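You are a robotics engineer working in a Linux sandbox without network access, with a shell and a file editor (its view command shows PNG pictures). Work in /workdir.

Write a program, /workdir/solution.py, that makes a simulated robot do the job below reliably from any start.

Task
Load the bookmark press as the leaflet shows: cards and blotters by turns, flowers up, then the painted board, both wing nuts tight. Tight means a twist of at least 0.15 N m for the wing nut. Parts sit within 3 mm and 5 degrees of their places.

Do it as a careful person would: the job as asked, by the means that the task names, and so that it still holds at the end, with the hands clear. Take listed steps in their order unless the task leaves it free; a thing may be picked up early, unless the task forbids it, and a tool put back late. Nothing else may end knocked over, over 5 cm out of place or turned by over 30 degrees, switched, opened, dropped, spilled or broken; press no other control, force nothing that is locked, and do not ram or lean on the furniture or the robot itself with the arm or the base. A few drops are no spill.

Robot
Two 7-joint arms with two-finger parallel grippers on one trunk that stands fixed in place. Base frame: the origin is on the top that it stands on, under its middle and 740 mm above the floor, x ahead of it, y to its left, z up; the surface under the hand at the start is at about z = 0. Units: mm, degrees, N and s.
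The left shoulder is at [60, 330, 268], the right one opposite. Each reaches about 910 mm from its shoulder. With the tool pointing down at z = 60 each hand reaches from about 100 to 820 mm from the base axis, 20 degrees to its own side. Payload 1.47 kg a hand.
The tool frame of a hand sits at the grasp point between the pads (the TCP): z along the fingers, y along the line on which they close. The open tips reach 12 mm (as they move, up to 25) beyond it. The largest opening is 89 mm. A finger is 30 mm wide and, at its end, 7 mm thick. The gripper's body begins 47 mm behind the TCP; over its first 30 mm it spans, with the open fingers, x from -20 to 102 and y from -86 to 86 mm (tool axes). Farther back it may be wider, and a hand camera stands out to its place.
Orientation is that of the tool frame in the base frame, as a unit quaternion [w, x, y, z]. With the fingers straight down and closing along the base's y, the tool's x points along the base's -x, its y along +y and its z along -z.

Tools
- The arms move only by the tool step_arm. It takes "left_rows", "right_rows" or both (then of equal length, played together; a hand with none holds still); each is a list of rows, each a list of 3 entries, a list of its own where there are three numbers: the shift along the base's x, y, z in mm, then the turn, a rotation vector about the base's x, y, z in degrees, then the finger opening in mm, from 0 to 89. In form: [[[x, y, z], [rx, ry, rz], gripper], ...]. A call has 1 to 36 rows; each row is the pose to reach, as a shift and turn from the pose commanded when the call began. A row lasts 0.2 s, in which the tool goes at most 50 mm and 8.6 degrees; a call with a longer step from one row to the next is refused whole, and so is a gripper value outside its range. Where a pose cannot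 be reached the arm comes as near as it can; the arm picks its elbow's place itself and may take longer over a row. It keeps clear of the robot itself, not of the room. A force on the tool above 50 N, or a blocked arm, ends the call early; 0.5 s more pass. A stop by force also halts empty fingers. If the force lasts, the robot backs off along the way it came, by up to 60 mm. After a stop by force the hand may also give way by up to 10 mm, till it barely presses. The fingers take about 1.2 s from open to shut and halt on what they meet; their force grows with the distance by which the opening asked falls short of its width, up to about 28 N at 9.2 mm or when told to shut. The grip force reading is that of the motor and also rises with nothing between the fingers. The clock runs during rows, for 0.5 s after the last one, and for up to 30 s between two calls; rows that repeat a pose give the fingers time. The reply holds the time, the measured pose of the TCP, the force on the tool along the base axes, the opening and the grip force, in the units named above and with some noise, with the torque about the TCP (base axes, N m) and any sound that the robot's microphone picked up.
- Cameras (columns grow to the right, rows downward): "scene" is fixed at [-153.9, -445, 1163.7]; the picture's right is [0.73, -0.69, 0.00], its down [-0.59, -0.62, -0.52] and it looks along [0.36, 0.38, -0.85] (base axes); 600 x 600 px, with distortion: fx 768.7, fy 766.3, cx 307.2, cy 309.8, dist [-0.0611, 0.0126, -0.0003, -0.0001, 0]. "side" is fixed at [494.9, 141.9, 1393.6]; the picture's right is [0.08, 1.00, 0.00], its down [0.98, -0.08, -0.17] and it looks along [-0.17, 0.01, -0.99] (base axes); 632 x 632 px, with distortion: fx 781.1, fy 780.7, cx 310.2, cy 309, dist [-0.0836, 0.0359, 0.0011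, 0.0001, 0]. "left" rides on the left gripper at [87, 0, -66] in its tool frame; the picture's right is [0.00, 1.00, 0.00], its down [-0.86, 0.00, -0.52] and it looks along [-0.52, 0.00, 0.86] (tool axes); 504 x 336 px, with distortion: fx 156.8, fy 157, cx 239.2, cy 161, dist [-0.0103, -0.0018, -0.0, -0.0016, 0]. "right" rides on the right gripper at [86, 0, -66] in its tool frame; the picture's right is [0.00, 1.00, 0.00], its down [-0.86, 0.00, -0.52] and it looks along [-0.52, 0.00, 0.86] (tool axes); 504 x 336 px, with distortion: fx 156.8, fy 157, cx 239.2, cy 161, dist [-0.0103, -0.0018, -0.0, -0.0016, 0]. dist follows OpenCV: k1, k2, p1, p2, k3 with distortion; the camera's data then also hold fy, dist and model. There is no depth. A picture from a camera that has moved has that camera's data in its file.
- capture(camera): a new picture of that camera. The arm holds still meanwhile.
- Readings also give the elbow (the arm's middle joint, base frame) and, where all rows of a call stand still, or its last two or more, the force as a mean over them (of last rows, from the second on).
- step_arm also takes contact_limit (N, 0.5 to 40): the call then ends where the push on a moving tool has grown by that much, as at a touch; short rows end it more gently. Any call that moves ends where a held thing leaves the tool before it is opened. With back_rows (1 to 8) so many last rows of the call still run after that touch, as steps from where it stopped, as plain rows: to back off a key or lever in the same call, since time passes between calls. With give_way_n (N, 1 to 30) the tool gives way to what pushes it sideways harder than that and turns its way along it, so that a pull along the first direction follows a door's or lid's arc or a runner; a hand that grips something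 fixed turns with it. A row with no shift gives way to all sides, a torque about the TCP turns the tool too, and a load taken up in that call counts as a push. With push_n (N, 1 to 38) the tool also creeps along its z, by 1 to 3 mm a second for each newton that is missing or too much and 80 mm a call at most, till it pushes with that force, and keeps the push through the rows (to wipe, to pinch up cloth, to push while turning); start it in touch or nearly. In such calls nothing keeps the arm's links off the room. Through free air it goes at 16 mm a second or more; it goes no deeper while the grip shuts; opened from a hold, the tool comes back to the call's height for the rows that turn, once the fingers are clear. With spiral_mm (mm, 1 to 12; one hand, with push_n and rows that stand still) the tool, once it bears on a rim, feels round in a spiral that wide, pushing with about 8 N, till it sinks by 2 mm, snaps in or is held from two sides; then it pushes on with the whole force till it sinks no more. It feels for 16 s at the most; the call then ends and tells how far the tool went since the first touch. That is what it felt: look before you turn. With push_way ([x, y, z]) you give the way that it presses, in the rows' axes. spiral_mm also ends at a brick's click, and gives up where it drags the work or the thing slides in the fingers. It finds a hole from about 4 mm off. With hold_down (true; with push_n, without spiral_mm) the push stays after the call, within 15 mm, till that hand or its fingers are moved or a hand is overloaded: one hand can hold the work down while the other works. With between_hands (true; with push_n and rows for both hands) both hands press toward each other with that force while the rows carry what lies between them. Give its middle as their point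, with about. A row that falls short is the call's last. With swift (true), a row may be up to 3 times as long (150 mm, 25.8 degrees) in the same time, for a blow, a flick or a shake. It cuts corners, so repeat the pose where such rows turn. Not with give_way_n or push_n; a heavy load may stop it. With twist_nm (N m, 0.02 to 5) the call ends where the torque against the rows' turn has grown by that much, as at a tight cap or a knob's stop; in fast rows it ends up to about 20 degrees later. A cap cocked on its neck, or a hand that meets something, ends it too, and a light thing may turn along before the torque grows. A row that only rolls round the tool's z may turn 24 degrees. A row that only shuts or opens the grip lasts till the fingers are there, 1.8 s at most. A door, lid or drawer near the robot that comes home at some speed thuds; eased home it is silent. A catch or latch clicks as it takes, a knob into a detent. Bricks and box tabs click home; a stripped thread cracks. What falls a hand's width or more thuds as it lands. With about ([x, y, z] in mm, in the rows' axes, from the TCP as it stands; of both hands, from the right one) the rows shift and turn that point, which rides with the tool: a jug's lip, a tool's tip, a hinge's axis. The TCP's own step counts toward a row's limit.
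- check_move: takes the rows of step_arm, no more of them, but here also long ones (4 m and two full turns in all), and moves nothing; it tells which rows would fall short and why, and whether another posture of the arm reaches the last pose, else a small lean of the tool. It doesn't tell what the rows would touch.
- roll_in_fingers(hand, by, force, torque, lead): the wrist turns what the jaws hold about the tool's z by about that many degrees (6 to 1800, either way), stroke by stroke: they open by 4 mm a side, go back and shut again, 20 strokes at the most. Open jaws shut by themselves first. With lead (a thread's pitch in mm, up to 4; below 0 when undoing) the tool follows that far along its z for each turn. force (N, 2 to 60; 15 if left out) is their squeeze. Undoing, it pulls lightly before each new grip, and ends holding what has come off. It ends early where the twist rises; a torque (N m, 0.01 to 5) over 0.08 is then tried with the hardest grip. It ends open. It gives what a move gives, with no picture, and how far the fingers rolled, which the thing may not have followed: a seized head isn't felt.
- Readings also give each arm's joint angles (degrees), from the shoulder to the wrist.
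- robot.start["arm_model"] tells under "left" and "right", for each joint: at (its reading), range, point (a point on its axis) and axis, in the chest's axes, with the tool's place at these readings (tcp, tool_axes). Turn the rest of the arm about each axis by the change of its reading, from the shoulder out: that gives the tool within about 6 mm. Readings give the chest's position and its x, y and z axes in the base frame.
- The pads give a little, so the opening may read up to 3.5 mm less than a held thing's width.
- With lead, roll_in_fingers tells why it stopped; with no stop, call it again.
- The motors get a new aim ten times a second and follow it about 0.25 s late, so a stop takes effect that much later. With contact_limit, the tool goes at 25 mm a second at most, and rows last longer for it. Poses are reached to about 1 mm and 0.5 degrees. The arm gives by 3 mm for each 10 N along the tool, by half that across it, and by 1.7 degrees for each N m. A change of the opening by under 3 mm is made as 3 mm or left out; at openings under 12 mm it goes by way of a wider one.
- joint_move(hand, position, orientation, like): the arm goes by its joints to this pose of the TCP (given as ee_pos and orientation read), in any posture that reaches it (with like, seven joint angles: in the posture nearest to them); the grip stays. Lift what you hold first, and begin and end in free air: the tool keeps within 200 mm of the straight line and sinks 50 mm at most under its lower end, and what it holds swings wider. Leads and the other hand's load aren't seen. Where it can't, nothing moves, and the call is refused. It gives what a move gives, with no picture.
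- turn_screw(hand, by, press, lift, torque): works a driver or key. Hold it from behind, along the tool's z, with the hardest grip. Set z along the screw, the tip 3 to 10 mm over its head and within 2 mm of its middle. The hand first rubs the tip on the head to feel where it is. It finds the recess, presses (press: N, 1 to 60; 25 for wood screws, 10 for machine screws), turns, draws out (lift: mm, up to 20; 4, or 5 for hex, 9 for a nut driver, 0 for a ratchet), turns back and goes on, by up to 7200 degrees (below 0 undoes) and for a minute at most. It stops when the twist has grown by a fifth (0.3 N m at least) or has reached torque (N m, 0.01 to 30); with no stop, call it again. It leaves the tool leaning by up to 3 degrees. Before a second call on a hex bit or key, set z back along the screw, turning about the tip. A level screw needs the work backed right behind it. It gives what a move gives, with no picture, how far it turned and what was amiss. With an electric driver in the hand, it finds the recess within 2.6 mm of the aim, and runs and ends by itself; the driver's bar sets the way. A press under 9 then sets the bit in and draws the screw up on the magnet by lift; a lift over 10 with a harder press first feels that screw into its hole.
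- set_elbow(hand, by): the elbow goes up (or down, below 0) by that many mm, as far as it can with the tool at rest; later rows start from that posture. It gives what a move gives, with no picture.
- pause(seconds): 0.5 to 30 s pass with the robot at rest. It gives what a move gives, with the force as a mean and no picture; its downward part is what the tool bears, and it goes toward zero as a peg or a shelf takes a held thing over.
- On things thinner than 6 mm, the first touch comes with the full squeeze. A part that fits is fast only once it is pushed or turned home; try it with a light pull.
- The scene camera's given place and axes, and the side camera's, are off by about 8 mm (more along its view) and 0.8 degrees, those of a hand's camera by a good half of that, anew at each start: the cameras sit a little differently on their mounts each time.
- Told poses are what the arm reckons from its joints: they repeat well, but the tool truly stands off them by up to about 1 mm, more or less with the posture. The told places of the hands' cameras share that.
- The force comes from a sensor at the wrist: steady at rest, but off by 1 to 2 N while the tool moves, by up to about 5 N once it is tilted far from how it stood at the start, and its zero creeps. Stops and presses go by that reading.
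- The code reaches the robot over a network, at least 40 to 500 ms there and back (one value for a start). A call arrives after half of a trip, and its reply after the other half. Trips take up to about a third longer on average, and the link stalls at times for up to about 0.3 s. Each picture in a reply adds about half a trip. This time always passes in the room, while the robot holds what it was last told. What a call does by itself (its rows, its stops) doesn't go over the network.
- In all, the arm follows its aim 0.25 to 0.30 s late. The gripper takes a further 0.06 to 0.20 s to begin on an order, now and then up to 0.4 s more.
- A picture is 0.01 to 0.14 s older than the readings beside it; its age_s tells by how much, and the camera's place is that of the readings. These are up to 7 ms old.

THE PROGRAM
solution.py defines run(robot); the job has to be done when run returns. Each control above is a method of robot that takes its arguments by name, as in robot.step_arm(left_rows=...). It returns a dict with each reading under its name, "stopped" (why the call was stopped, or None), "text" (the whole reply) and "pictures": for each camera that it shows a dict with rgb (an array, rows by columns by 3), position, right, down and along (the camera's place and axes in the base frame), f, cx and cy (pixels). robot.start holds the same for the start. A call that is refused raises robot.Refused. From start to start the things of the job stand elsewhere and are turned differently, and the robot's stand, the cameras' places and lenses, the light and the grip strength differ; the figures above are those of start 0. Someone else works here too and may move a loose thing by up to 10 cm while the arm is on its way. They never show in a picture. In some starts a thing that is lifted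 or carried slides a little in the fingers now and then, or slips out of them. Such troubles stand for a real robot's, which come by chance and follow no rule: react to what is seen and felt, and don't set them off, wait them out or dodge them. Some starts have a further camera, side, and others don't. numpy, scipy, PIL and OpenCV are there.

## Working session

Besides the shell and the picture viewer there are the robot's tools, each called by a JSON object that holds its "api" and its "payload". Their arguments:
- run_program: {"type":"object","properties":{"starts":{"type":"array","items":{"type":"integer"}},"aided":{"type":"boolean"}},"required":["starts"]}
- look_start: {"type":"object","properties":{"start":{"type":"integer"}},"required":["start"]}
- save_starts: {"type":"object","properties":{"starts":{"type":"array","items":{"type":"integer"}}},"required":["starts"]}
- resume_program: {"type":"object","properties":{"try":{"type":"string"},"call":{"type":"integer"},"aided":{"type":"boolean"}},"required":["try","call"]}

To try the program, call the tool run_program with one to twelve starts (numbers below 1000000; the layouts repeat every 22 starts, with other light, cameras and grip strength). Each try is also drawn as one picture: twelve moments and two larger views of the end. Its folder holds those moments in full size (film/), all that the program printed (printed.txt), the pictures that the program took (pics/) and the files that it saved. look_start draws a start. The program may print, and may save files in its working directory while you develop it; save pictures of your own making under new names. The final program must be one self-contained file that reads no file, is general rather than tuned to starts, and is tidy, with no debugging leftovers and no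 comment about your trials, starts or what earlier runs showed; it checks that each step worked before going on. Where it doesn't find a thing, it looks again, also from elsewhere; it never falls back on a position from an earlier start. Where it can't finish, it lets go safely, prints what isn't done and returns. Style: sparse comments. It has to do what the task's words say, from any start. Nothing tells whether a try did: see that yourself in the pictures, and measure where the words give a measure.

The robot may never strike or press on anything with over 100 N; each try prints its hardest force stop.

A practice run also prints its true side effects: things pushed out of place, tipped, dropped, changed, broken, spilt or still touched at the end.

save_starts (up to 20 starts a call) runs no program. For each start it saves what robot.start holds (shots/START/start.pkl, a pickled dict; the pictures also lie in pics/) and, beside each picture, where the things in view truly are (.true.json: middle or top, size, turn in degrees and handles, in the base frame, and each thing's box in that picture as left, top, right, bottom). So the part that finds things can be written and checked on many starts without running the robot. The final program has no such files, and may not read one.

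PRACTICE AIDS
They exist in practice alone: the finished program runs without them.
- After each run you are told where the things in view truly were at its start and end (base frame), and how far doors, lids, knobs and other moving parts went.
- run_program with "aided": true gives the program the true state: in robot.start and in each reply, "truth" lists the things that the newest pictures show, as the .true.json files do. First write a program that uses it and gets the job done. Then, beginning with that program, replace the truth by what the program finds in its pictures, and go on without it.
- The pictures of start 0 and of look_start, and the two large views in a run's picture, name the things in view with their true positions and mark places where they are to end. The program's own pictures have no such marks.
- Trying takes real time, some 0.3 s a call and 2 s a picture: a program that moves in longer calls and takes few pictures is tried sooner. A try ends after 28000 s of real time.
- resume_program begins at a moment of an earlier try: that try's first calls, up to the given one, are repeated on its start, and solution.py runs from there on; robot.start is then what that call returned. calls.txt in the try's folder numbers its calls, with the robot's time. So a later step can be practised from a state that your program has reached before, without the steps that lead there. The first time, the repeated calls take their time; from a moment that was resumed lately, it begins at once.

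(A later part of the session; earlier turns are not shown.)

```bash
cd /workdir && cat dev/src/f_arm.py
```

```text
# ---------------------------------------------------------------- the arms

# x, y, z and radius in the hand's frame
WRIST = [[0, 0, 108, 54], [-92, 0, 75, 25], [0, 0, 175, 45], [0, 0, 247, 50]]
WIDE_HAND = np.vstack([WRIST, grid([0], [-55, 0, 55], [0], [20]), grid([0], [-58, 58], [65], [24])])
NARROW_HAND = np.vstack([WRIST, grid([-8, 8], [-19, 19], [-17], [11]), grid([0], [-26, 26], [12], [20]),
                         grid([0], [-44, 44], [55], [24])])
SHEET_HAND = np.vstack([WIDE_HAND, grid([-80, 80], [0], [-15], [34])])
JOINT_RESERVE = np.array([5, 3, 5, 1, 5, 5, 10])
OTHER_ARM_RADIUS = 125.0
CRUISE, SHEET_CRUISE = 105.0, 85.0
WIDE_OPEN, NUT_OPEN = 89.0, 46.0
REST = {"left": offset(330, 600, 330, -135), "right": offset(385, -515, 330, 150)}


class Linkage:
    """Kinematics of one arm, for many joint sets at once."""

    def __init__(self, model, chest):
        self.at = np.array(model["at"], float)
        self.low, self.high = np.array(model["range"], float).T
        self.axis = unit(np.array(model["axis"], float))
        self.point = np.array(list(model["point"]) + [model["tcp"]], float) + chest
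        self.hand = np.array(model["tool_axes"], float).T @ DOWNWARD
        self.shoulder = self.point[0]
        self.cross = np.array([np.cross(np.eye(3), a) for a in self.axis])

    def forward(self, joints):
        """Places of the joints and the TCP, axes of the joints, axes of the hand."""
        angle = np.radians(joints - self.at)[:, :, None, None]
        own = np.eye(3) + np.sin(angle) * self.cross + (1 - np.cos(angle)) * (self.cross @ self.cross)
        frame = np.eye(3)
        places, axes = [np.tile(self.shoulder, (len(joints), 1))], []
        for k in range(7):
            frame = frame @ own[:, k]
            axes.append(frame @ self.axis[k])
            places.append(places[-1] + frame @ (self.point[k + 1] - self.point[k]))
        return np.stack(places, 1), np.stack(axes, 1), frame @ self.hand

    def follow(self, joints, poses, rounds):
        """Moves the joints by the least amount to the poses."""
        goal = axes_of(poses)
        for _ in range(rounds):
            places, axes, hand = self.forward(joints)
            error = np.hstack([(poses[:, :3] - places[:, 7]) / 300, np.cross(hand, goal, axis=1).sum(2) / 2])
            jacobian = np.concatenate([np.cross(axes, places[:, 7:] - places[:, :7]) / 300, axes], 2)
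            normal = jacobian.swapaxes(1, 2) @ jacobian + 1e-3 * np.eye(6)
            step = np.degrees(jacobian @ np.linalg.solve(normal, error[:, :, None]))[:, :, 0]
            joints = joints + step / np.maximum(1, np.abs(step).max(1, keepdims=True) / 25)
        return joints

    def natural(self, poses):
        """Joints for the poses with the elbow up."""
        azimuth = bearing(poses[:, :3] + 200 * axes_of(poses)[:, :, 2] - self.shoulder)
        joints = np.tile([0.0, -15, 0, 130, 0, 65, 0], (len(poses), 1))
        joints[:, 0] = azimuth * np.sign(self.axis[0, 2])
        joints[:, 6] = wrap(poses[:, 3] - azimuth - 180) * -np.sign(self.axis[0, 2])
        joints = self.follow(joints, poses, 8)
        joints[:, 6] = wrap(joints[:, 6])
        return joints


def between(poses, step, turn=7.5):
    """The poses along straight lines through the given ones, without the first."""
    parts = []
    for a, b in zip(poses, poses[1:]):
        count = np.ceil(max(length(b[:3] - a[:3]) / step, length(b[3:] - a[3:]) / turn))
        parts.extend(np.linspace(a, b, int(count) + 1)[1:])
    return np.array(parts or poses[-1:])


def rows_for(start, poses, gap):
    turns = Rotation.from_matrix(axes_of(poses) @ axes_of(start).T).as_rotvec(degrees=True)
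    turns -= 360 * unit(turns) * (np.abs(poses[:, 3:4] - start[3] - turns[:, 2:]) > 180)
    return [[shift, turn, float(gap)] for shift, turn in zip((poses - start)[:, :3].tolist(), turns.tolist())]


class Arm:
    def __init__(self, robot, side, room):
        self.robot, self.side, self.room = robot, side, room
        self.sign = 1 if side == "left" else -1
        self.links = Linkage(robot.start["arm_model"][side], robot.start["chest position"])
        self.rest = REST[side]
        self.rest_joints = self.links.natural(self.rest[None])[0]
        self.resting_line = self.links.forward(self.rest_joints[None])[0][0, [0, 2, 4, 6, 7]]
        self.other = None
        self.sag, self.idle_twist = np.zeros(3), 0.0
        self.mount, self.gains, self.calibrated = np.zeros(6), np.ones(3, np.float32), False
        self.asked_gap, self.load, self.held = WIDE_OPEN, None, None
        self.note(robot.start)

    def note(self, reply):
        w, x, y, z = reply[self.side + "_orientation"]
        self.pose = pose_of(np.array(reply[self.side + "_ee_pos"], float),
                            Rotation.from_quat([x, y, z, w]).as_matrix() @ DOWNWARD)
        self.aim = self.pose
        self.joints = np.array(reply[self.side + "_joint angles"], float)
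        self.gap = reply[self.side + "_finger_gap"]
        self.force, self.moment = np.array(reply[self.side + "_ft_force"]), np.array(reply[self.side + "_moment"])

    def play(self, rows, **options):
        """One call of step_arm. Rows count from the commanded pose, so that is kept track of as the aim."""
        shift, turn, _ = rows[-1]
        aim = pose_of(self.aim[:3] + shift, Rotation.from_rotvec(turn, degrees=True).as_matrix() @ axes_of(self.aim))
        reply = self.robot.step_arm(**{self.side + "_rows": rows}, **options)
        self.note(reply)
        miss = relative(aim, self.pose)
        if not reply["stopped"] and "push_n" in options:
            self.aim = np.r_[aim[:2], self.pose[2] - 0.4 * self.force[2], aim[3:]]
        elif not reply["stopped"] and length(miss) < 2.5:
            self.aim = compose(aim, 0.2 * miss * np.repeat([any(shift), length(turn) > 1e-6], 3))
        dbg(' ', self.side[0], reply['time_s'], self.pose, self.gap, reply[self.side + '_ft_force'], self.moment[2], options or '', (reply['stopped'] or '').replace('the force on the tool changed by as much as was asked', 'touch').split('; the comm')[0], [k for k in reply if 'reach' in k or 'sound' in k or 'heard' in k] or '')
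        return reply["stopped"]

    def unwrapped(self, pose):
        return np.r_[pose[:3], self.aim[3] + wrap(pose[3] - self.aim[3]), pose[4:]]

    def run(self, poses, **options):
        """Plays the poses, one a row; tells why it was stopped, if it was."""
        start = self.aim
        for part in np.array_split(poses, np.ceil(len(poses) / 23)):
            stopped = self.play(rows_for(start, part, self.asked_gap), **options)
            if stopped:
                return stopped
            start = part[-1]
        return None

    def follow(self, poses):
        stopped = self.run(poses)
        miss = relative(poses[-1], self.pose)
        if stopped or length(miss[:3]) > 8 or length(miss[3:]) > 4:
            raise Trouble(f"the {self.side} hand did not arrive ({stopped or 'out of reach'})")

    def move(self, pose, step=45):
        self.follow(between([self.aim, self.unwrapped(pose)], step))

    def rise(self, by, step=45):
        self.move(self.aim + offset(z=by), step)

    def feel(self, pose, step, limit=3):
        """Goes straight to the pose; tells whether it touched something on the way."""
        return bool(self.run(between([self.aim, self.unwrapped(pose)], step), contact_limit=limit))

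    def sink(self, z, step=2.0, limit=3):
        return self.feel(np.r_[self.aim[:2], z, self.aim[3:]], step, limit)

    def stay(self, rows, **options):
        self.run(np.tile(self.aim, (rows, 1)), **options)

    def grip(self, gap):
        if gap != self.asked_gap or abs(gap - self.gap) > 3:
            self.asked_gap = gap
            self.stay(1)

    def shoot(self):
        picture = self.robot.capture(camera=self.side)["pictures"][self.side]
        dbg('shot', keep(picture, self))
        return Shot(picture, self.gains, self.mount, self.pose, self.gap, self.room.pillars)

    @property
    def shape(self):
        return SHEET_HAND if self.load in THICKNESS else NARROW_HAND if self.asked_gap < 55 else WIDE_HAND

    def margins(self, poses, shape):
        """How far, in about mm, the arm stays from obstacles and from where it would halt; and its joints."""
        joints = self.links.natural(poses)
        places, _, hand = self.links.forward(joints)
        elbow, wrist = places[:, 3:4], places[:, 4:5]
        # the arm picks its own posture, so the wrist of a tilted hand may hang below it
        hanging = to_world(poses, [[0, 0, 247]]) - 76 * length(hand[:, None, None, :2, 2]) * UP
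        centres = np.concatenate([wrist, (wrist + elbow) / 2, hanging, to_world(poses, shape[:, :3])], 1)
        radii = np.r_[55, 55, 50, shape[:, 3]]
        clear = self.room.clearance(centres)
        if self.room.press is not None:
            at_work = (sheet_distance(self.room.press, poses[:, None, :3]) < 0) | (shape is SHEET_HAND)
            clear = np.minimum(clear, self.room.press_clearance(centres) + 1000 * at_work)
        line = self.other.resting_line
        apart = segment_distance(centres[:, :, None], line[:-1], line[1:]).min(2) - OTHER_ARM_RADIUS
        slack = np.minimum(joints - self.links.low, self.links.high - joints) - JOINT_RESERVE
        missed = (length(places[:, 7] - poses[:, :3]) > 3) | (np.abs(hand - axes_of(poses)).max((1, 2)) > 0.03)
        own = np.minimum.reduce([(apart - radii).min(1), (slack * [1, 1, 1, 6, 1, 1, 1]).min(1),
                                 joints[:, 3] - 35, 194 - 2 * np.abs(joints[:, 4]), 2 * joints[:, 5] + 10])
        return (clear - radii).min(1), own - 1000 * missed, joints

    def strain(self, poses, shape=WIDE_HAND):
        """A cost for each pose that grows near obstacles, and is infinite where the arm can't go."""
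        room, own, _ = self.margins(poses.reshape(-1, 6), shape)
        strain = np.exp(-np.clip(np.minimum(room, own), -20, 100) / 12)
        return np.where((room > 0) & (own > -15), strain, np.inf).reshape(poses.shape[:-1])

    def can_follow(self, path):
        path = path + (self.unwrapped(path[0]) - path[0])
        checked = path[np.abs(path[:, 3] - self.aim[3]) < 320]
        rows = rows_for(self.aim, checked[::-(len(checked) // 36 + 1)][::-1], self.asked_gap)
        return f"{self.side} hand would fall short" not in self.robot.check_move(**{self.side + "_rows": rows})

    def route(self, goal, above, insist=False):
        """Poses that lead to just above the goal, from where it can be reached; or None."""
        ways = []
        cruise = SHEET_CRUISE if self.load in THICKNESS else CRUISE
        near = self.unwrapped(goal)
        for end in (near, near - offset(yaw=360 * np.sign(near[3] - self.aim[3]))):
            short = self.room.backed(end, above)
            first, last = (self.room.lifted(p, cruise) for p in (self.aim, short))
            out, back = (offset(350, *p[1:4]) for p in (first, last))
            for vias in ([], [out], [back], [out, back]):
                path = between([self.aim, first, *vias, last, short], 45)
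                room, own, joints = self.margins(np.vstack([self.pose, path]), self.shape)
                wrist = np.unwrap(np.r_[self.joints[6], joints[:, 6]], period=360)
                if insist or room.min() > min(0, room[0]) - 10:
                    cost = 5 * np.exp(-np.maximum(-30, own) / 15).sum() + 5 * np.exp(-room / 8).sum()
                    ways.append((cost + len(path) + 300 * (abs(wrist[-1]) > 180), np.vstack([path, end])))
        paths = [path for _, path in sorted(ways, key=lambda way: way[0])]
        for path in paths:
            if self.can_follow(path):
                return path[:-1]
        dbg('no route', self.side, goal, len(paths), self.joints)
        return paths[0][:-1] if insist else None

    def approach(self, goals, costs=0, above=0):
        """Goes to, or to just above, the cheapest of the goals that it can reach; tells which."""
        self.other.park()
        way = length(goals[:, :3] - self.pose[:3]) / 1500 + np.abs(wrap(goals[:, 3] - self.pose[3])) / 600
        costs = costs + way + self.strain(goals, self.shape)
        for _ in range(3 * np.isfinite(costs).any()):
            k, path = self.cheapest_route(goals, costs.copy(), above)
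            if path is not None:
                self.follow(path)
                if self.mend_posture():
                    return k
            self.unwind()
        raise Trouble(f"the {self.side} hand finds no way there")

    def cheapest_route(self, goals, costs, above):
        for _ in range(min(8, np.isfinite(costs).sum())):
            k = costs.argmin()
            path = self.route(goals[k], above)
            if path is not None:
                return k, path
            costs += 2 * (length(relative(goals[k], goals)) < 25)
            costs[k] = np.inf
        return None, None

    def mend_posture(self):
        """Raises the elbow; tells whether the joints of an upright hand are then as planned."""
        _, own, planned = self.margins(self.pose[None], WIDE_HAND)
        now, best = self.links.forward(np.vstack([self.joints, planned]))[0][:, 3, 2]
        dbg('  elbow', self.joints, best - now)
        if best - now > 8 and own[0] > 10:
            with suppress(self.robot.Refused):
                self.note(self.robot.set_elbow(hand=self.side, by=float(best - now)))
                dbg('  raised', self.joints, self.pose)
        return length(self.pose[4:]) > 10 or np.abs(self.joints - planned).max() < 90

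    def unwind(self):
        """Brings the joints back to their usual posture, high over the middle of the table."""
        pose = offset(345, 45 * self.sign, 330, 135 * self.sign)
        self.run(self.route(pose, 0, insist=True))
        dbg('unwind', self.side, self.joints)
        if length(self.pose[:3] - pose[:3]) < 50:
            self.set_joints(self.links.natural(pose[None])[0])

    def set_joints(self, joints):
        change = np.abs(joints - self.joints).max()
        stages = np.linspace(self.joints, joints, int(change / 50 + 0.5) + 1)[1:]
        for stage in stages:
            places, _, hand = self.links.forward(stage[None])
            x, y, z, w = Rotation.from_matrix(hand[0] @ DOWNWARD).as_quat().tolist()
            with suppress(self.robot.Refused):
                self.note(self.robot.joint_move(hand=self.side, position=places[0, 7].tolist(),
                                                orientation=[w, x, y, z], like=stage.tolist()))
            dbg('  joints', stage, self.joints)

    def park(self):
        if length(relative(self.rest, self.pose)) > 15:
            if abs(self.joints[4]) > 100:
                self.unwind()
            self.run(self.route(self.rest, 0, insist=True))
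            if abs(self.joints[4]) < 60 and length(self.pose[:3] - self.rest[:3]) < 50:
                self.set_joints(self.rest_joints)

    def views(self, points, count, heights, pitches=(0,), yaw=None, turning=0.0):
        """Pictures of the points from different sides, near the yaw if one is given."""
        self.grip(WIDE_OPEN)
        middle = points.mean(0)
        span = np.arange(-150, 151, 25) if np.ptp(points, axis=0).max() > 100 else np.arange(-90, 91, 18)
        x, y, z, turn, pitch = grid(span, span, heights, np.arange(0, 360, 20), pitches).T
        hands = offset(middle[0] + x, middle[1] + y, z, turn + (yaw or 0), pitch)
        hands[:, :2] -= (axes_of(hands) @ LENS)[:, :2]
        eyes = to_world(hands, LENS[None])
        local = to_local(hands, points)
        ahead, aside, up = np.moveaxis(local - LENS, -1, 0)
        unseen = (ahead < 0.17 * up) | (np.abs(aside) > 0.6 * ahead - up) | hidden_by_hand(local, self.gap)
        for pillar in self.room.pillars:
            unseen |= segment_distance(pillar[:2], eyes[..., :2], points[:, :2]) < 62
        press = self.room.press
        if press is not None and middle[2] < press[2] - 8:
            for share in np.array([0.4, 1]) * (press[2] - middle[2]) / (np.mean(heights) + LENS[2] - middle[2]):
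                unseen |= sheet_distance(press, points + share * (eyes - points)) < 0
        sight = unit(eyes[:, 0] - middle)
        costs = 8 * unseen.mean(1) + length(eyes - points).mean(1) / 150 + 3 * (1 - sight[:, 2])
        if yaw is not None:
            costs += np.abs(wrap(turn)) / 50
        if press is not None:
            costs[(z < 75 + pitch) & (sheet_distance(press, hands[:, :3]) < 60)] = np.inf
        order = np.argsort(costs)[:2500]
        order = order[np.isfinite(self.strain(hands[order]))][:900]
        hands, sight, unseen, costs = hands[order], sight[order], unseen[order], costs[order]
        shots = []
        for _ in range(count):
            k = self.approach(hands, costs)
            shots.append(self.shoot())
            costs += 1.5 * np.exp(-(length(sight - sight[k]) / 0.45) ** 2) + 12 * (unseen & unseen[k]).mean(1)
            costs += turning * np.exp(-(wrap(hands[:, 3] - hands[k, 3]) / 60) ** 2)
        return shots
```

```bash
cd /workdir && cat dev/src/h_nuts.py dev/src/z_run.py dev/drop_sheets.py dev/dbg.py dev/build.py dev/o.sh
```

```text
    # ------------------------------------------------------------ nuts

    def see_nut(self, arm, near):
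        """The pose of the nut near this place, or None, and the relief round it."""
        shots = arm.views(near + grid([-16, 0, 16], [-16, 0, 16], [0]), 3, near[2] + np.array([68, 88, 108]), (0, 20))
        relief = Relief(shots, near, self.room)
        around = relief.at(near + grid([-12, 0, 12], [-12, 0, 12], [0]))
        floors = [z for z in (0, TRAY_FLOOR, self.room.press[2]) if z in around] or [0, TRAY_FLOOR]
        nut, score = fit_nut(shots, near, 12, floors)
        spilling = colour_share(shots, [GREY], middle_of(nut) + 29 * heading(np.arange(0, 360, 5.0)))
        dbg('nut', arm.side, near, nut, middle_of(nut), round(score, 2), round(spilling, 2), truth(arm, 'nut', near))
        return nut if score - 1.5 * spilling > 0.16 else None, relief

    def find_nut(self):
        while self.nuts:
            place = self.nuts.pop(0)
            nut, relief = self.see_nut(self.handiest(place), place)
            if nut is not None:
                return nut, relief
        raise Trouble("no wing nut is to be seen")

    def nut_spots(self, arm, yaws):
        """A few free places where this arm can work on a nut, each with all the yaws."""
        places = grid(np.arange(160, 600, 15), np.arange(-600, 601, 15), [0])
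        room = self.room.free_radius(places, self.taken())
        places, room = places[room > 36], room[room > 36]
        strain = arm.strain(offset(places[:, :1], places[:, 1:2], WING_GRIP_HEIGHT, np.arange(0, 360, 60)))
        costs = (3 * np.minimum(strain, 1.5).mean(1) + length(places - self.room.press[:3]) / 600 + np.exp((36 - room) / 15))
        spots = []
        for k in np.argsort(costs):
            if costs[k] < costs.min() + 0.8 and all(length(places[k] - spot) > 50 for spot in spots):
                spots.append(places[k])
        if not spots:
            raise Trouble("there is no free place for the nut")
        return np.vstack([offset(*spot, yaws) for spot in spots[:12]])

    def shift_nut(self, worker, nut, relief, daring):
        """Stands a nut on its hub if a hand can, else lays it where the worker will be able to; returns where."""
        hands, gaps, doubt = nut_grasps(nut, relief.at)
        upright = axes_of(relative(hands, nut))[:, :, 2]
        pitches = np.clip(-np.degrees(np.arctan2(upright[:, 0], upright[:, 2])), LOWEST_PITCH, 45)
        stands = axes_of(compose(offset(pitch=pitches), relative(hands, nut)))[:, 2, 2] > 0.9
        costs = 1.5 * doubt + 2.5 * ~stands + daring * self.random.random(len(hands))
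        few = np.argsort(costs)[:5000]
        few = few[doubt[few] < 9]
        options = [costs[few] + arm.strain(hands[few], NARROW_HAND) + 0.5 * (arm is not worker) for arm in self.arms]
        arm = self.arms[np.argmin([option.min(initial=np.inf) + self.whim() for option in options])]
        arm.grip(38)
        k = few[arm.approach(hands[few], costs[few], above=45)]
        hand = hands[k]
        dbg('grasp', arm.side, hand, round(gaps[k]), round(doubt[k], 2), stands[k])
        arm.grip(gaps[k])
        arm.move(self.room.backed(hand, 24), 10)
        if arm.feel(self.room.backed(hand, 4), 3) or arm.feel(hand - offset(z=1.5), 1):
            arm.rise(1.5)
        arm.grip(0)
        arm.load = "nut"
        arm.run(between([arm.aim, self.room.backed(arm.aim, 40)], 10))
        if not self.holds(arm):
            self.release(arm, NUT_OPEN)
            return middle_of(nut)
        return self.lay_nut(arm, worker, relative(hand, nut), pitches[k] if stands[k] else hand[4])

    def lay_nut(self, arm, worker, held, pitch):
        spots = self.nut_spots(worker, np.arange(0, 360, 15))
        hands = offset(yaw=spots[:, 3], pitch=pitch)
        laid = compose(hands, held)
        hands[:, 2] = -to_world(hands, grid([-PAD_HALF, PAD_HALF], [0], [-tip_reach(arm.gap)]))[..., 2].min(1)
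        hands[:, :2] = (spots[:, :3] - middle_of(laid))[:, :2]
        axis = axes_of(laid)[:, None, :, 2]
        then = offset(spots[:, :1], spots[:, 1:2], 25, bearing(axis) + [-20, 0, 20], STEEPEST_PITCH)
        cramped = self.room.free_radius(then[..., :3] + 105 * heading(then[..., 3]), []) < 15
        costs = np.minimum(worker.strain(then, NARROW_HAND) + cramped, 2).sum(1) * (axis[0, 0, 2] < 0.8)
        k = arm.approach(hands, costs, above=22)
        if arm.feel(hands[k] + offset(z=6), 3) or arm.sink(hands[k, 2] + 0.5, 1):
            arm.rise(0.5)
        self.release(arm, max(NUT_OPEN, arm.gap + 12))
        return spots[k, :3] + 7 * UP

    @staticmethod
    def wing_grasps(arm, nut):
        """Hand poses on a standing nut's wing tips, those on its wings' faces, and the cost of each pair."""
        yaws, turns = grid([90, 270], [-90, 90]).T
        hands = offset(*nut[:2], nut[2] + WING_GRIP_HEIGHT, nut[3] + yaws + np.outer([0, 0.5, 1], turns))
        return hands[0], hands[2], arm.strain(hands, NARROW_HAND).sum(0)

    def is_handy(self, arm, nut, relief):
        sweep = nut[:3] + np.vstack([radius * heading(np.arange(0, 360, 10.0)) for radius in (10, 20, 30, 38)])
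        return nut[5] == 0 and relief.at(sweep).max() < nut[2] + 7 and self.wing_grasps(arm, nut)[2].min() < 3

    def take_nut(self, arm, nut):
        """Centres a standing nut by its wing tips, then takes it by the faces of its wings."""
        tips, faces, costs = self.wing_grasps(arm, nut)
        arm.asked_gap = NUT_OPEN + 4
        k = arm.approach(tips, costs, above=25)
        arm.grip(NUT_OPEN + 4)
        arm.sink(tips[k, 2] - 3, 4)
        arm.grip(26)
        centred = arm.pose
        if abs(arm.gap - 2 * WING[:, 0].max()) > 2.5:
            raise Trouble("the nut does not stand between the fingers")
        arm.grip(NUT_OPEN + 4)
        arm.move(np.r_[centred[:2], faces[k, 2:]])
        arm.grip(0)
        arm.load = "nut"
        arm.held = relative(arm.pose, np.r_[centred[:2], nut[2], arm.pose[3:]])
        dbg('taken', arm.held, truth(arm, 'nut', nut))
        arm.rise(30, 10)

    @staticmethod
    def on_wings(arm):
        return abs(arm.gap - 2 * WING_HALF) < 1.5

    @staticmethod
    def go_over_bolt(arm, hands, strains):
        """Goes above one of the poses from which a half turn is free; returns it."""
        for _ in range(3):
            k = arm.approach(hands, 3 * strains, above=22)
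            if arm.can_follow(hands[k] + offset(z=-4, yaw=np.arange(3, -184, -31))):
                return hands[k]
            strains[k] = np.inf
        raise Trouble(f"the {arm.side} hand has no room to turn")

    def start_nut(self, arm, end):
        """Sets the held nut on the bolt's tip and turns it till a light pull shows it to be fast."""
        hands, strains = self.bolt_strains(arm, self.room.press, end)
        hands[:, 2] = BOLT_TOP
        hand = self.go_over_bolt(arm, compose(hands, inverse(arm.held)), strains)
        arm.sag = np.zeros(3)
        for spiral in (0, 4, 7):
            arm.move(hand + offset(z=7), 10)
            if not self.on_wings(arm):
                raise Trouble("the nut slipped")
            arm.stay(3)
            free = arm.force[2]
            arm.sink(hand[2] - 6, 1)
            dbg('on bolt', arm.pose - hand, truth(arm, 'nut', hand), truth(arm, 'base'))
            if spiral:
                arm.stay(3, push_n=6, spiral_mm=spiral)
            start = np.r_[arm.pose[:2] if spiral else hand[:2], hand[2] - 2, hand[3:]]
            arm.load = None
            self.started.add(end)
            self.turn_nut(arm, start, 180, 5, 22, twist_nm=0.08)
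            arm.move(np.r_[start[:2], arm.pose[2] + 5, arm.aim[3:]], 2)
            arm.stay(3)
            dbg('pull', free - arm.force[2], truth(arm, 'nut', hand), truth(arm, 'base'))
            if free - arm.force[2] > 0.6:
                arm.rise(-5, 2)
                return start
            arm.load = "nut"
            self.started.remove(end)
            arm.rise(10)
        raise Trouble("the nut does not catch the thread")

    @staticmethod
    def turn_nut(arm, start, by, push, step, **options):
        """Turns clockwise under a push. The push bends the arm aside, which is learnt and made up for."""
        shift = ((start - arm.aim)[:3] - push * arm.sag) * [1, 1, 0]
        yaws = np.r_[0, np.linspace(0, -by, int(np.ceil(by / step)) + 1), [-by] * 2]
        stopped = arm.play([[shift.tolist(), [0, 0, yaw], 0] for yaw in yaws.tolist()], push_n=push, **options)
        if not stopped and push >= 10:
            arm.sag += 0.4 * ((arm.pose - start)[:3] - 0.15 * arm.force) / push
        return stopped

    def find_wings(self, arm, start):
        """Takes the wings of a nut on the bolt, near this pose; returns the pose that does, or None."""
        for above, yaw in grid([1.5, 4.5], [0, -60, -120]):
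            hand = start + offset(z=above, yaw=yaw)
            arm.move(hand)
            arm.idle_twist += (arm.moment[2] - arm.idle_twist) / 3
            arm.grip(0)
            if self.on_wings(arm):
                return hand
            arm.grip(NUT_OPEN)
        return None

    def regrip(self, arm, start):
        """Lets go of the wings and takes them again half a turn back."""
        arm.asked_gap = NUT_OPEN
        arm.run(np.tile(np.r_[start[:2], arm.pose[2] + 1, arm.aim[3:]], (4, 1)))
        back = (start[3] - arm.aim[3] + 90) % 360 - 90
        arm.play([[[0, 0, 0], [0, 0, yaw], NUT_OPEN] for yaw in np.linspace(0, back, 10)[1:].tolist()])
        if self.find_wings(arm, start) is None:
            raise Trouble("the nut is not on the bolt")

    def screw_down(self, arm, start):
        """Turns the nut down by half turns, pressing so that the loose press doesn't turn along."""
        strokes, twists = 0, None
        while strokes < 20:
            left = 180 - ((start[3] - arm.aim[3] + 90) % 360 - 90)
            if left < 5:
                if twists:
                    self.ease_off(arm, start)
                strokes += 1
                self.regrip(arm, start + offset(z=-min(6, strokes / 2)))
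            elif twists is None:
                twists = [] if self.turn_nut(arm, start, left, 10, 22, twist_nm=0.08) else None
                dbg('stroke', strokes, arm.sag, truth(arm, 'nut', start), truth(arm, 'board'))
            else:
                self.turn_nut(arm, start, min(left, 8), 34, 3)
                twists.append(arm.moment[2] - arm.idle_twist)
                dbg('tighten', twists[-1], truth(arm, 'nut', start), truth(arm, 'board'))
                if twists[-1] >= TIGHT or len(twists) > 2 and min(twists[-3:]) >= TIGHT_ENOUGH:
                    self.ease_off(arm, start)
                    return self.release(arm, NUT_OPEN)
                if len(twists) > 12 or len(twists) > 4 and twists[-1] < 0.08:
                    twists = None
        self.ease_off(arm, start)
        raise Trouble("the nut does not get tight")

    @staticmethod
    def ease_off(arm, start):
        ends = [arm.aim, np.r_[start[:2], arm.aim[2:]]]
        arm.run(np.linspace(*ends, 4)[[1, 2, 3, 3, 3, 3, 3, 3]], push_n=2)

    def fasten(self, end):
        def screwing_arm(place):
            return min(self.arms, key=lambda arm: self.bolt_strains(arm, self.room.press, end)[1].min()
                       + length(place[:2] - arm.links.shoulder[:2]) / 1000 + self.whim())

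        if end in self.started:
            arm = screwing_arm(self.room.press)
            hands, strains = self.bolt_strains(arm, self.measure_press(arm, 3), end)
            start = self.go_over_bolt(arm, hands, strains)
            arm.grip(NUT_OPEN)
            if self.find_wings(arm, start) is not None:
                return self.screw_down(arm, start + offset(z=5))
            self.started.remove(end)
        nut, relief = self.find_nut()
        arm = screwing_arm(nut)
        self.measure_press(arm, 3)
        for attempt in range(8):
            handy = self.is_handy(arm, nut, relief)
            place = middle_of(nut) if handy else self.shift_nut(arm, nut, relief, 0.5 * max(0, attempt - 1))
            nut, relief = self.see_nut(arm, place)
            if nut is None:
                raise Trouble("the nut is not where it should be")
            if self.is_handy(arm, nut, relief):
                self.take_nut(arm, nut)
                return self.screw_down(arm, self.start_nut(arm, end))
        raise Trouble("the nut does not stand up")


def run(robot):
    job = Job(robot)
    steps = list(job.steps())
    try:
        while steps:
            dbg('STEP', steps[0][0])
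            job.persist(steps[0][1])
            steps.pop(0)
        print("The press is loaded and both wing nuts are tight.")
    except (Trouble, robot.Refused) as trouble:
        print(f"Stopped: {trouble}. Not done: {', '.join(name for name, _ in steps)}.")
    for finish in (job.let_go, job.arms[0].park, job.arms[1].park):
        try:
            finish()
        except (Trouble, robot.Refused) as trouble:
            print(f"Could not clear a hand: {trouble}.")


_thread = Job.thread_sheet
_rng = [None]; _dropped = {}
def _thread_drop(self, arm, press):
    rng = _rng[0]
    if _dropped.get(self.layers_wanted, 0) < 1:
        _dropped[self.layers_wanted] = 1
        near = rng.random() < 0.75
        if near:
            k = rng.random() ** 0.7
            hands = compose(offset(*press[:2], 85, press[3]), offset(rng.uniform(-110, 110, 20) * k, rng.uniform(-75, 75, 20), -10 * (k < 0.3), rng.uniform(-40, 40, 20) * k))
        else:
            hands = offset(*arm.pose[:2], 85, arm.pose[3]) + offset(rng.uniform(-100, 100, 20), rng.uniform(-120, 120, 20), 0, rng.uniform(-30, 30, 20))
        arm.approach(hands, np.arange(20) / 3)
        arm.grip(60); arm.grip(SHEET_GRIP)
        arm.rise(60); arm.shoot()
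        dbg('DROP', self.layers_wanted, arm.load, relative(press, arm.pose), truth(arm, arm.load, arm.pose), [(t['centre'], t['yaw'], t['tilt']) for t in _T[0] if arm.load in t['name'] and t['tilt'] > 2])
        raise Trouble('dropped')
    return _thread(self, arm, press)
Job.thread_sheet = _thread_drop
_steps = Job.steps
Job.steps = lambda self: list(_steps(self))[:-2]
_persist = Job.persist
Job.persist = lambda self, step: _persist(self, step, 5)
_run2 = run
def run(robot):
    _rng[0] = np.random.default_rng(int(robot.start['pictures']['right']['f'] * 1000 + robot.start['pictures']['left']['cx'] * 77))
    _run2(robot)


import pickle as _pk, time as _tm, os as _os
_out=[None]; _n=[0]; _t0=_tm.time()
np.set_printoptions(suppress=True,precision=2,linewidth=250,legacy='1.25')
def dbg(*a):
    if _out[0] is None: _out[0]=open('out.txt','w',buffering=1)
    if a[0]=='STEP': a+=('real',round(_tm.time()-_t0))
    print(*[' '.join(str(x).split()) if not isinstance(x,str) else x for x in a],file=_out[0])
def keep(picture,arm):
    _n[0]+=1
    p=dict(picture); p['rgb']=cv2.imencode('.png',np.asarray(p['rgb']))[1]
    with open('shots.pkl','ab') as f: _pk.dump((p,arm.gains,arm.mount,arm.pose,arm.gap,arm.load in THICKNESS,arm.side,_T[0]),f)
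    return _n[0]-1
_T=[[]]
def truth(arm,name,near=None):
    t=[t for t in _T[0] if name in t['name'] and 'tray' not in t['name']]
    if near is not None: t.sort(key=lambda t:np.linalg.norm(np.array(t['centre'][:2])-near[:2]))
    return ('T',t[0]['centre'],t[0]['yaw'],t[0]['tilt']) if t else ''
class _Spy:
    def __init__(s,r): s.r=r; s.start=r.start; s.Refused=r.Refused
    def __getattr__(s,n):
        def f(**k):
            r=getattr(s.r,n)(**k)
            if r.get('truth'): _T[0]=r['truth']
            if n=='check_move' and 'short' in r['text']: dbg('  check',r['text'][r['text'].find('('):][:90])
            return r
        return f
_run=run
def run(robot): _run(_Spy(robot))
import glob,sys,re
s=''.join(open(f).read() for f in sorted(glob.glob('/workdir/dev/src/*.py')))
if 'final' in sys.argv: s=''.join(l for l in s.splitlines(True) if not l.lstrip().startswith('dbg('))
else: s+=open('/workdir/dev/dbg.py').read()
for f in sys.argv[1:]:
    if f.endswith('.py'): s+=open(f).read()
compile(s,'solution.py','exec'); open('/workdir/solution.py','w').write(s); print(s.count('\n'),'lines')
#!/bin/bash
# o.sh run pattern before after [max]
grep -v '^  elbow\|check (\|^spot\|^no route' /workdir/runs/$1/out.txt | sed -e 's/stopped in row/STOP/; s/ (\(left\|right\) hand)//; s/the force on the tool changed.*/touch/; s/; the commanded.*//; s/contact_limit/cl/' | awk '/^shot/{printf " #%s",$2; next}{printf "\n%s",$0}' | grep -m ${5:-1} -B $3 -A $4 -- "$2" | cut -c1-200
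```

```bash
cd /workdir && ls runs | sed 's/_start.*//' | sort | uniq -c | tr '\n' ' '; ls runs/029_start7; for d in runs/01[6-9]_* runs/02[0-3]_*; do n=$(grep -c 'TROUBLE' $d/out.txt 2>/dev/null); [ "$n" != "0" ] && echo "$d: $(grep 'TROUBLE' $d/out.txt | cut -c9-60 | tr '\n' '|' | cut -c1-420)"; done
```

```text
      1 003       1 005       1 006       1 007       1 008       1 009       1 010       1 011       1 012      12 013       1 014       1 015       4 016       3 017       6 018       6 019       4 020       8 021      12 022      12 023       1 024       2 025       6 026       4 027       2 028      12 029 calls.txt
film.png
out.txt
printed.txt
shots.pkl
solution.py
runs/016_start0: 
runs/016_start15: 
runs/016_start20: 
runs/016_start5: 
runs/017_start0: the right hand finds no way there|the right hand finds no way there|the right hand finds no way there|the daisy does not go over the bolts|the right hand did not arrive (out of reach)|the right hand did not arrive (out of reach)|the right hand did not arrive (out of reach)|the right hand did not arrive (out of reach)|the right hand did not arrive (out of reach)|
runs/017_start1: the press is not as it should be|the press is not as it should be|the press is not as it should be|the fern is not where it was|the right hand did not arrive (out of reach)|the right hand did not arrive (out of reach)|the right hand did not arrive (out of reach)|the right hand did not arrive (out of reach)|
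runs/017_start7: the right hand did not arrive (stopped in row 10 (ri|the press is not as it should be|the daisy is not in the fingers|the daisy is not in the fingers|the daisy is not in the fingers|the left hand did not arrive (stopped in row 4 (left|the daisy is not in the fingers|
runs/018_start0: the fern is not where it was|the fern is not where it was|the right hand did not arrive (stopped in row 1 (rig|the fern is not where it was|the fern is not where it was|the fern is not where it was|
runs/018_start1: the press is not as it should be|the daisy is not in the fingers|
runs/018_start18: the right hand did not arrive (stopped in row 6 (rig|the left hand did not arrive (stopped in row 2 (left|no card is to be seen|the press is not to be seen|no card is to be seen|no card is to be seen|no card is to be seen|the press is not to be seen|
runs/018_start4: the card does not go over the bolts|the right hand finds no way there|the right hand finds no way there|the right hand finds no way there|the right hand finds no way there|the right hand finds no way there|
runs/018_start5: the press is not as it should be|the daisy is not in the fingers|the daisy does not go over the bolts|the press is not as it should be|the press is not to be seen|the daisy does not go over the bolts|
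runs/018_start7: the right hand did not arrive (stopped in row 3 (rig|the board is askew in the fingers|the left hand did not arrive (stopped in row 6 (left|
runs/019_start0: the card slipped out|the card does not lie still|the left hand finds no way there|the left hand finds no way there|the left hand finds no way there|the left hand finds no way there|the left hand finds no way there|the left hand finds no way there|
runs/019_start18: the right hand did not arrive (stopped in row 14 (ri|the right hand did not arrive (stopped in row 4 (rig|the right hand did not arrive (stopped in row 8 (rig|the right hand did not arrive (out of reach)|the right hand did not arrive (out of reach)|the right hand did not arrive (out of reach)|the right hand did not arrive (out of reach)|the right hand did not arrive (out of reach)|
runs/019_start20: the right hand finds no way there|the left hand finds no way there|the left hand finds no way there|the left hand finds no way there|the left hand finds no way there|the left hand finds no way there|the left hand finds no way there|the left hand finds no way there|
runs/019_start4: it found no way there; nothing moved|the right hand finds no way there|the right hand finds no way there|the right hand finds no way there|the right hand finds no way there|the right hand finds no way there|the right hand finds no way there|the right hand finds no way there|
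runs/019_start5: the right hand finds no way there|the right hand finds no way there|the right hand finds no way there|the right hand finds no way there|the right hand finds no way there|the right hand finds no way there|the right hand finds no way there|the right hand finds no way there|
runs/019_start6: the base is out of reach|the base is out of reach|the base is out of reach|the base is out of reach|the base is out of reach|the base is out of reach|the base is out of reach|the base is out of reach|
runs/021_start0: the left hand did not arrive (stopped in row 11 (lef|the press is not as it should be|the press is not as it should be|the press is not as it should be|the press is not as it should be|the press is not as it should be|the press is not as it should be|the press is not as it should be|the left hand did not arrive (stopped in row 8 (left|the press is not as it should be|
runs/021_start18: the right hand did not arrive (stopped in row 12 (ri|the daisy slipped out|the daisy is not where it was|the daisy is not where it was|the daisy is not where it was|the daisy is not where it was|the daisy is not where it was|the daisy is not where it was|
runs/021_start20: the right hand did not arrive (out of reach)|the right hand did not arrive (out of reach)|the right hand did not arrive (stopped in row 1 (rig|
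runs/021_start4: the fern is askew in the fingers|the fern is askew in the fingers|the fern is askew in the fingers|the right hand did not arrive (stopped in row 6 (rig|
runs/021_start5: the press is not as it should be|the press is not as it should be|the press is not as it should be|the press is not as it should be|the press is not as it should be|the card does not go over the bolts|the press is not as it should be|the press is not as it should be|
runs/021_start6: the fern is askew in the fingers|
runs/021_start7: the right hand did not arrive (stopped in row 8 (rig|the fern is askew in the fingers|the fern is askew in the fingers|the fern is askew in the fingers|the fern does not stay in the fingers|the fern does not stay in the fingers|the fern does not stay in the fingers|the fern is askew in the fingers|
runs/021_start8: the base does not stay in the fingers|the left hand did not arrive (out of reach)|the right hand did not arrive (out of reach)|the right hand did not arrive (out of reach)|the right hand did not arrive (out of reach)|the right hand did not arrive (stopped in row 3 (rig|the right hand did not arrive (out of reach)|the right hand did not arrive (stopped in row 3 (rig|the right hand did not arrive (out of reach)|the rig
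runs/022_start0: the left hand did not arrive (stopped in row 11 (lef|the right hand did not arrive (stopped in row 21 (ri|the left hand did not arrive (stopped in row 4 (left|
runs/022_start13: the nut does not stand between the fingers|
runs/022_start15: the right hand did not arrive (out of reach)|the right hand did not arrive (stopped in row 3 (rig|the right hand did not arrive (out of reach)|the right hand did not arrive (out of reach)|the right hand did not arrive (stopped in row 2 (rig|the right hand did not arrive (stopped in row 1 (rig|the right hand did not arrive (stopped in row 1 (rig|the left hand did not arrive (out of reach)|the left hand did not arrive 
runs/022_start18: the right hand did not arrive (stopped in row 9 (rig|the right hand did not arrive (stopped in row 11 (ri|the nut is not where it should be|the right hand did not arrive (stopped in row 4 (rig|the right hand did not arrive (stopped in row 8 (rig|the right hand did not arrive (stopped in row 11 (ri|the right hand finds no way there|the right hand finds no way there|the right hand finds no way there|the left hand finds
runs/022_start2: the right hand did not arrive (stopped in row 9 (rig|the board does not lie still|the board does not lie still|the board does not lie still|the board does not stay in the fingers|the board does not lie still|the board does not stay in the fingers|the board does not lie still|
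runs/022_start3: the nut does not stand up|
runs/022_start5: the left hand did not arrive (stopped in row 6 (left|
runs/022_start7: the press is not as it should be|the fern slipped out|the nut does not stand between the fingers|the right hand did not arrive (stopped in row 18 (ri|the right hand finds no way there|the left hand finds no way there|the left hand finds no way there|the left hand finds no way there|the left hand finds no way there|the left hand finds no way there|the left hand finds no way there|the left hand finds no way there|
runs/022_start9: the left hand finds no way there|
runs/023_start14: the left hand did not arrive (stopped in row 19 (lef|the left hand did not arrive (stopped in row 6 (left|
runs/023_start15: the right hand finds no way there|the right hand finds no way there|the right hand finds no way there|the right hand finds no way there|the right hand finds no way there|the right hand finds no way there|the right hand finds no way there|the right hand finds no way there|the right hand finds no way there|the left hand finds no way there|the right hand finds no way there|the right hand finds no way there|
runs/023_start16: the left hand did not arrive (stopped in row 8 (left|the card does not go over the bolts|the right hand did not arrive (stopped in row 3 (rig|the right hand did not arrive (stopped in row 3 (rig|the nut does not stand between the fingers|
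runs/023_start2: the card slipped out|the right hand did not arrive (stopped in row 5 (rig|the right hand did not arrive (stopped in row 3 (rig|no wing nut is to be seen|
runs/023_start20: the left hand did not arrive (out of reach)|the left hand did not arrive (out of reach)|the left hand did not arrive (stopped in row 2 (left|the left hand did not arrive (stopped in row 16 (lef|the left hand did not arrive (out of reach)|the left hand did not arrive (out of reach)|the left hand did not arrive (out of reach)|the left hand did not arrive (stopped in row 2 (left|the left hand did not arrive (stopped in 
runs/023_start6: the press is not as it should be|the press is not as it should be|the left hand did not arrive (stopped in row 1 (left|
runs/023_start7: the left hand did not arrive (stopped in row 14 (lef|the right hand did not arrive (stopped in row 11 (ri|grep: runs/016_start0/out.txt: No such file or directory
grep: runs/016_start15/out.txt: No such file or directory
grep: runs/016_start20/out.txt: No such file or directory
grep: runs/016_start5/out.txt: No such file or directory
```

```bash
cd /workdir && cat dev/sh.py dev/data.py dev/ed.py; ls dev shots 2>/dev/null | head -120; df -h /workdir | tail -1
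```

```text
exec(open('/workdir/dev/data.py').read())
def shots_of(run):
    f=open(glob.glob(f'/workdir/runs/{run}/shots.pkl')[0],'rb'); out=[]
    while True:
        try: p,g,m,pose,gap,hold,side,T=pickle.load(f)
        except EOFError: return out
        p['rgb']=cv2.imdecode(p['rgb'],1); s=Shot(p,g,m,pose,gap,PIL); s.side=side; s.T=T; out.append(s)
def tr(s,n): return [t for t in s.T if n in t['name'] and 'tray' not in t['name']]
if __name__=='__main__' and sys.argv[0].endswith('sh.py'):
    ims=[]
    for a in sys.argv[1:]:
        if 'start' in a: S=shots_of(a)
        elif a.endswith('l'): ims.append(PAL[S[int(a[:-1])].labels])
        else: ims.append(S[int(a)].raw)
    save('/workdir/dev/m0.png',tile(ims,2 if len(ims)<=4 else 3))
import pickle,glob,sys,time
open('/tmp/all.py','w').write(''.join(open(f).read() for f in sorted(glob.glob('/workdir/dev/src/*.py')))); exec(compile(open('/tmp/all.py').read(),'/tmp/all.py','exec'))
def dbg(*a): VERB and print(*a)
VERB=0
truth=keep=lambda *a:""
PIL=np.array([[0,0,0],[60,330,0],[60,-330,0.]])
PAL=np.uint8([[90,140,220],[200,200,200],[120,200,120],[200,140,60],[255,150,200],[240,240,80],[0,100,0],[255,0,0],[0,0,0]])
KIND={'press base':'base','corrugated card':'card','daisy blotter':'daisy','fern blotter':'fern','painted board':'board'}
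ST=[0,2,3,5,7,8,10,11,13,15,18,20]
def load(s):
    D=pickle.load(open(f'/workdir/runs/013_start{s}/log.pkl','rb'))
    for h in('left','right'):
        g=colour_gains([e['pic'] for e in D['log'] if e['cam']==h and e['tag']=='survey'][:2]); m=np.zeros(6)
        for e in D['log']:
            if e['cam']==h: e['shot']=Shot(e['pic'],g,m,e['pose']*[1,1,1,1,1,-1],e['gap'],False,PIL)
    return D
def save(name,im): cv2.imwrite(name,np.clip(im,0,255).astype(np.uint8)[...,::-1])
def tile(ims,n):
    ims=list(ims); ims+=[ims[0]*0]*(-len(ims)%n)
    return np.vstack([np.hstack(ims[i:i+n]) for i in range(0,len(ims),n)])
np.set_printoptions(suppress=True,precision=2,linewidth=200)
import glob
def rep(a,b,n=1):
    hits=[(f,open(f).read()) for f in sorted(glob.glob('/workdir/dev/src/*.py'))]
    c=sum(s.count(a) for f,s in hits)
    assert c==n or (n==0 and c>0),(c,a)
    for f,s in hits:
        if a in s: open(f,'w').write(s.replace(a,b))
def cut(a,b,new):
    for f in sorted(glob.glob('/workdir/dev/src/*.py')):
        s=open(f).read()
        if a in s:
            assert s.count(a)==1,a
            i=s.index(a); j=len(s) if b is None else s.index(b,i+1); open(f,'w').write(s[:i]+new+s[j:]); return
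    assert 0,a
dev:
build.py
cam.py
collect.py
data.py
dbg.py
drop_sheets.py
ed.py
lst.py
m0.png
m1.png
mont.py
o.sh
self.pkl
sh.py
src
src_018
src_019
src_022
src_023
src_old
t1.py
t10.py
t11.py
t12.py
t2.py
t3.py
t4.py
t5.py
t6.py
t7.py
t8.py
t9.py
t_col.py
t_kin.py
t_map.py
t_self.py
t_self2.py
t_view.py
x0.py
x1.py
x2.py
x3.py
x4.py

shots:
0
1
10
1000
1001
11
12
13
14
15
16
17
18
19
2
20
21
22
23
24
25
26
27
3
4
5
6
7
8
9
/dev/vda        252G  3.1G   79G   4% /
```

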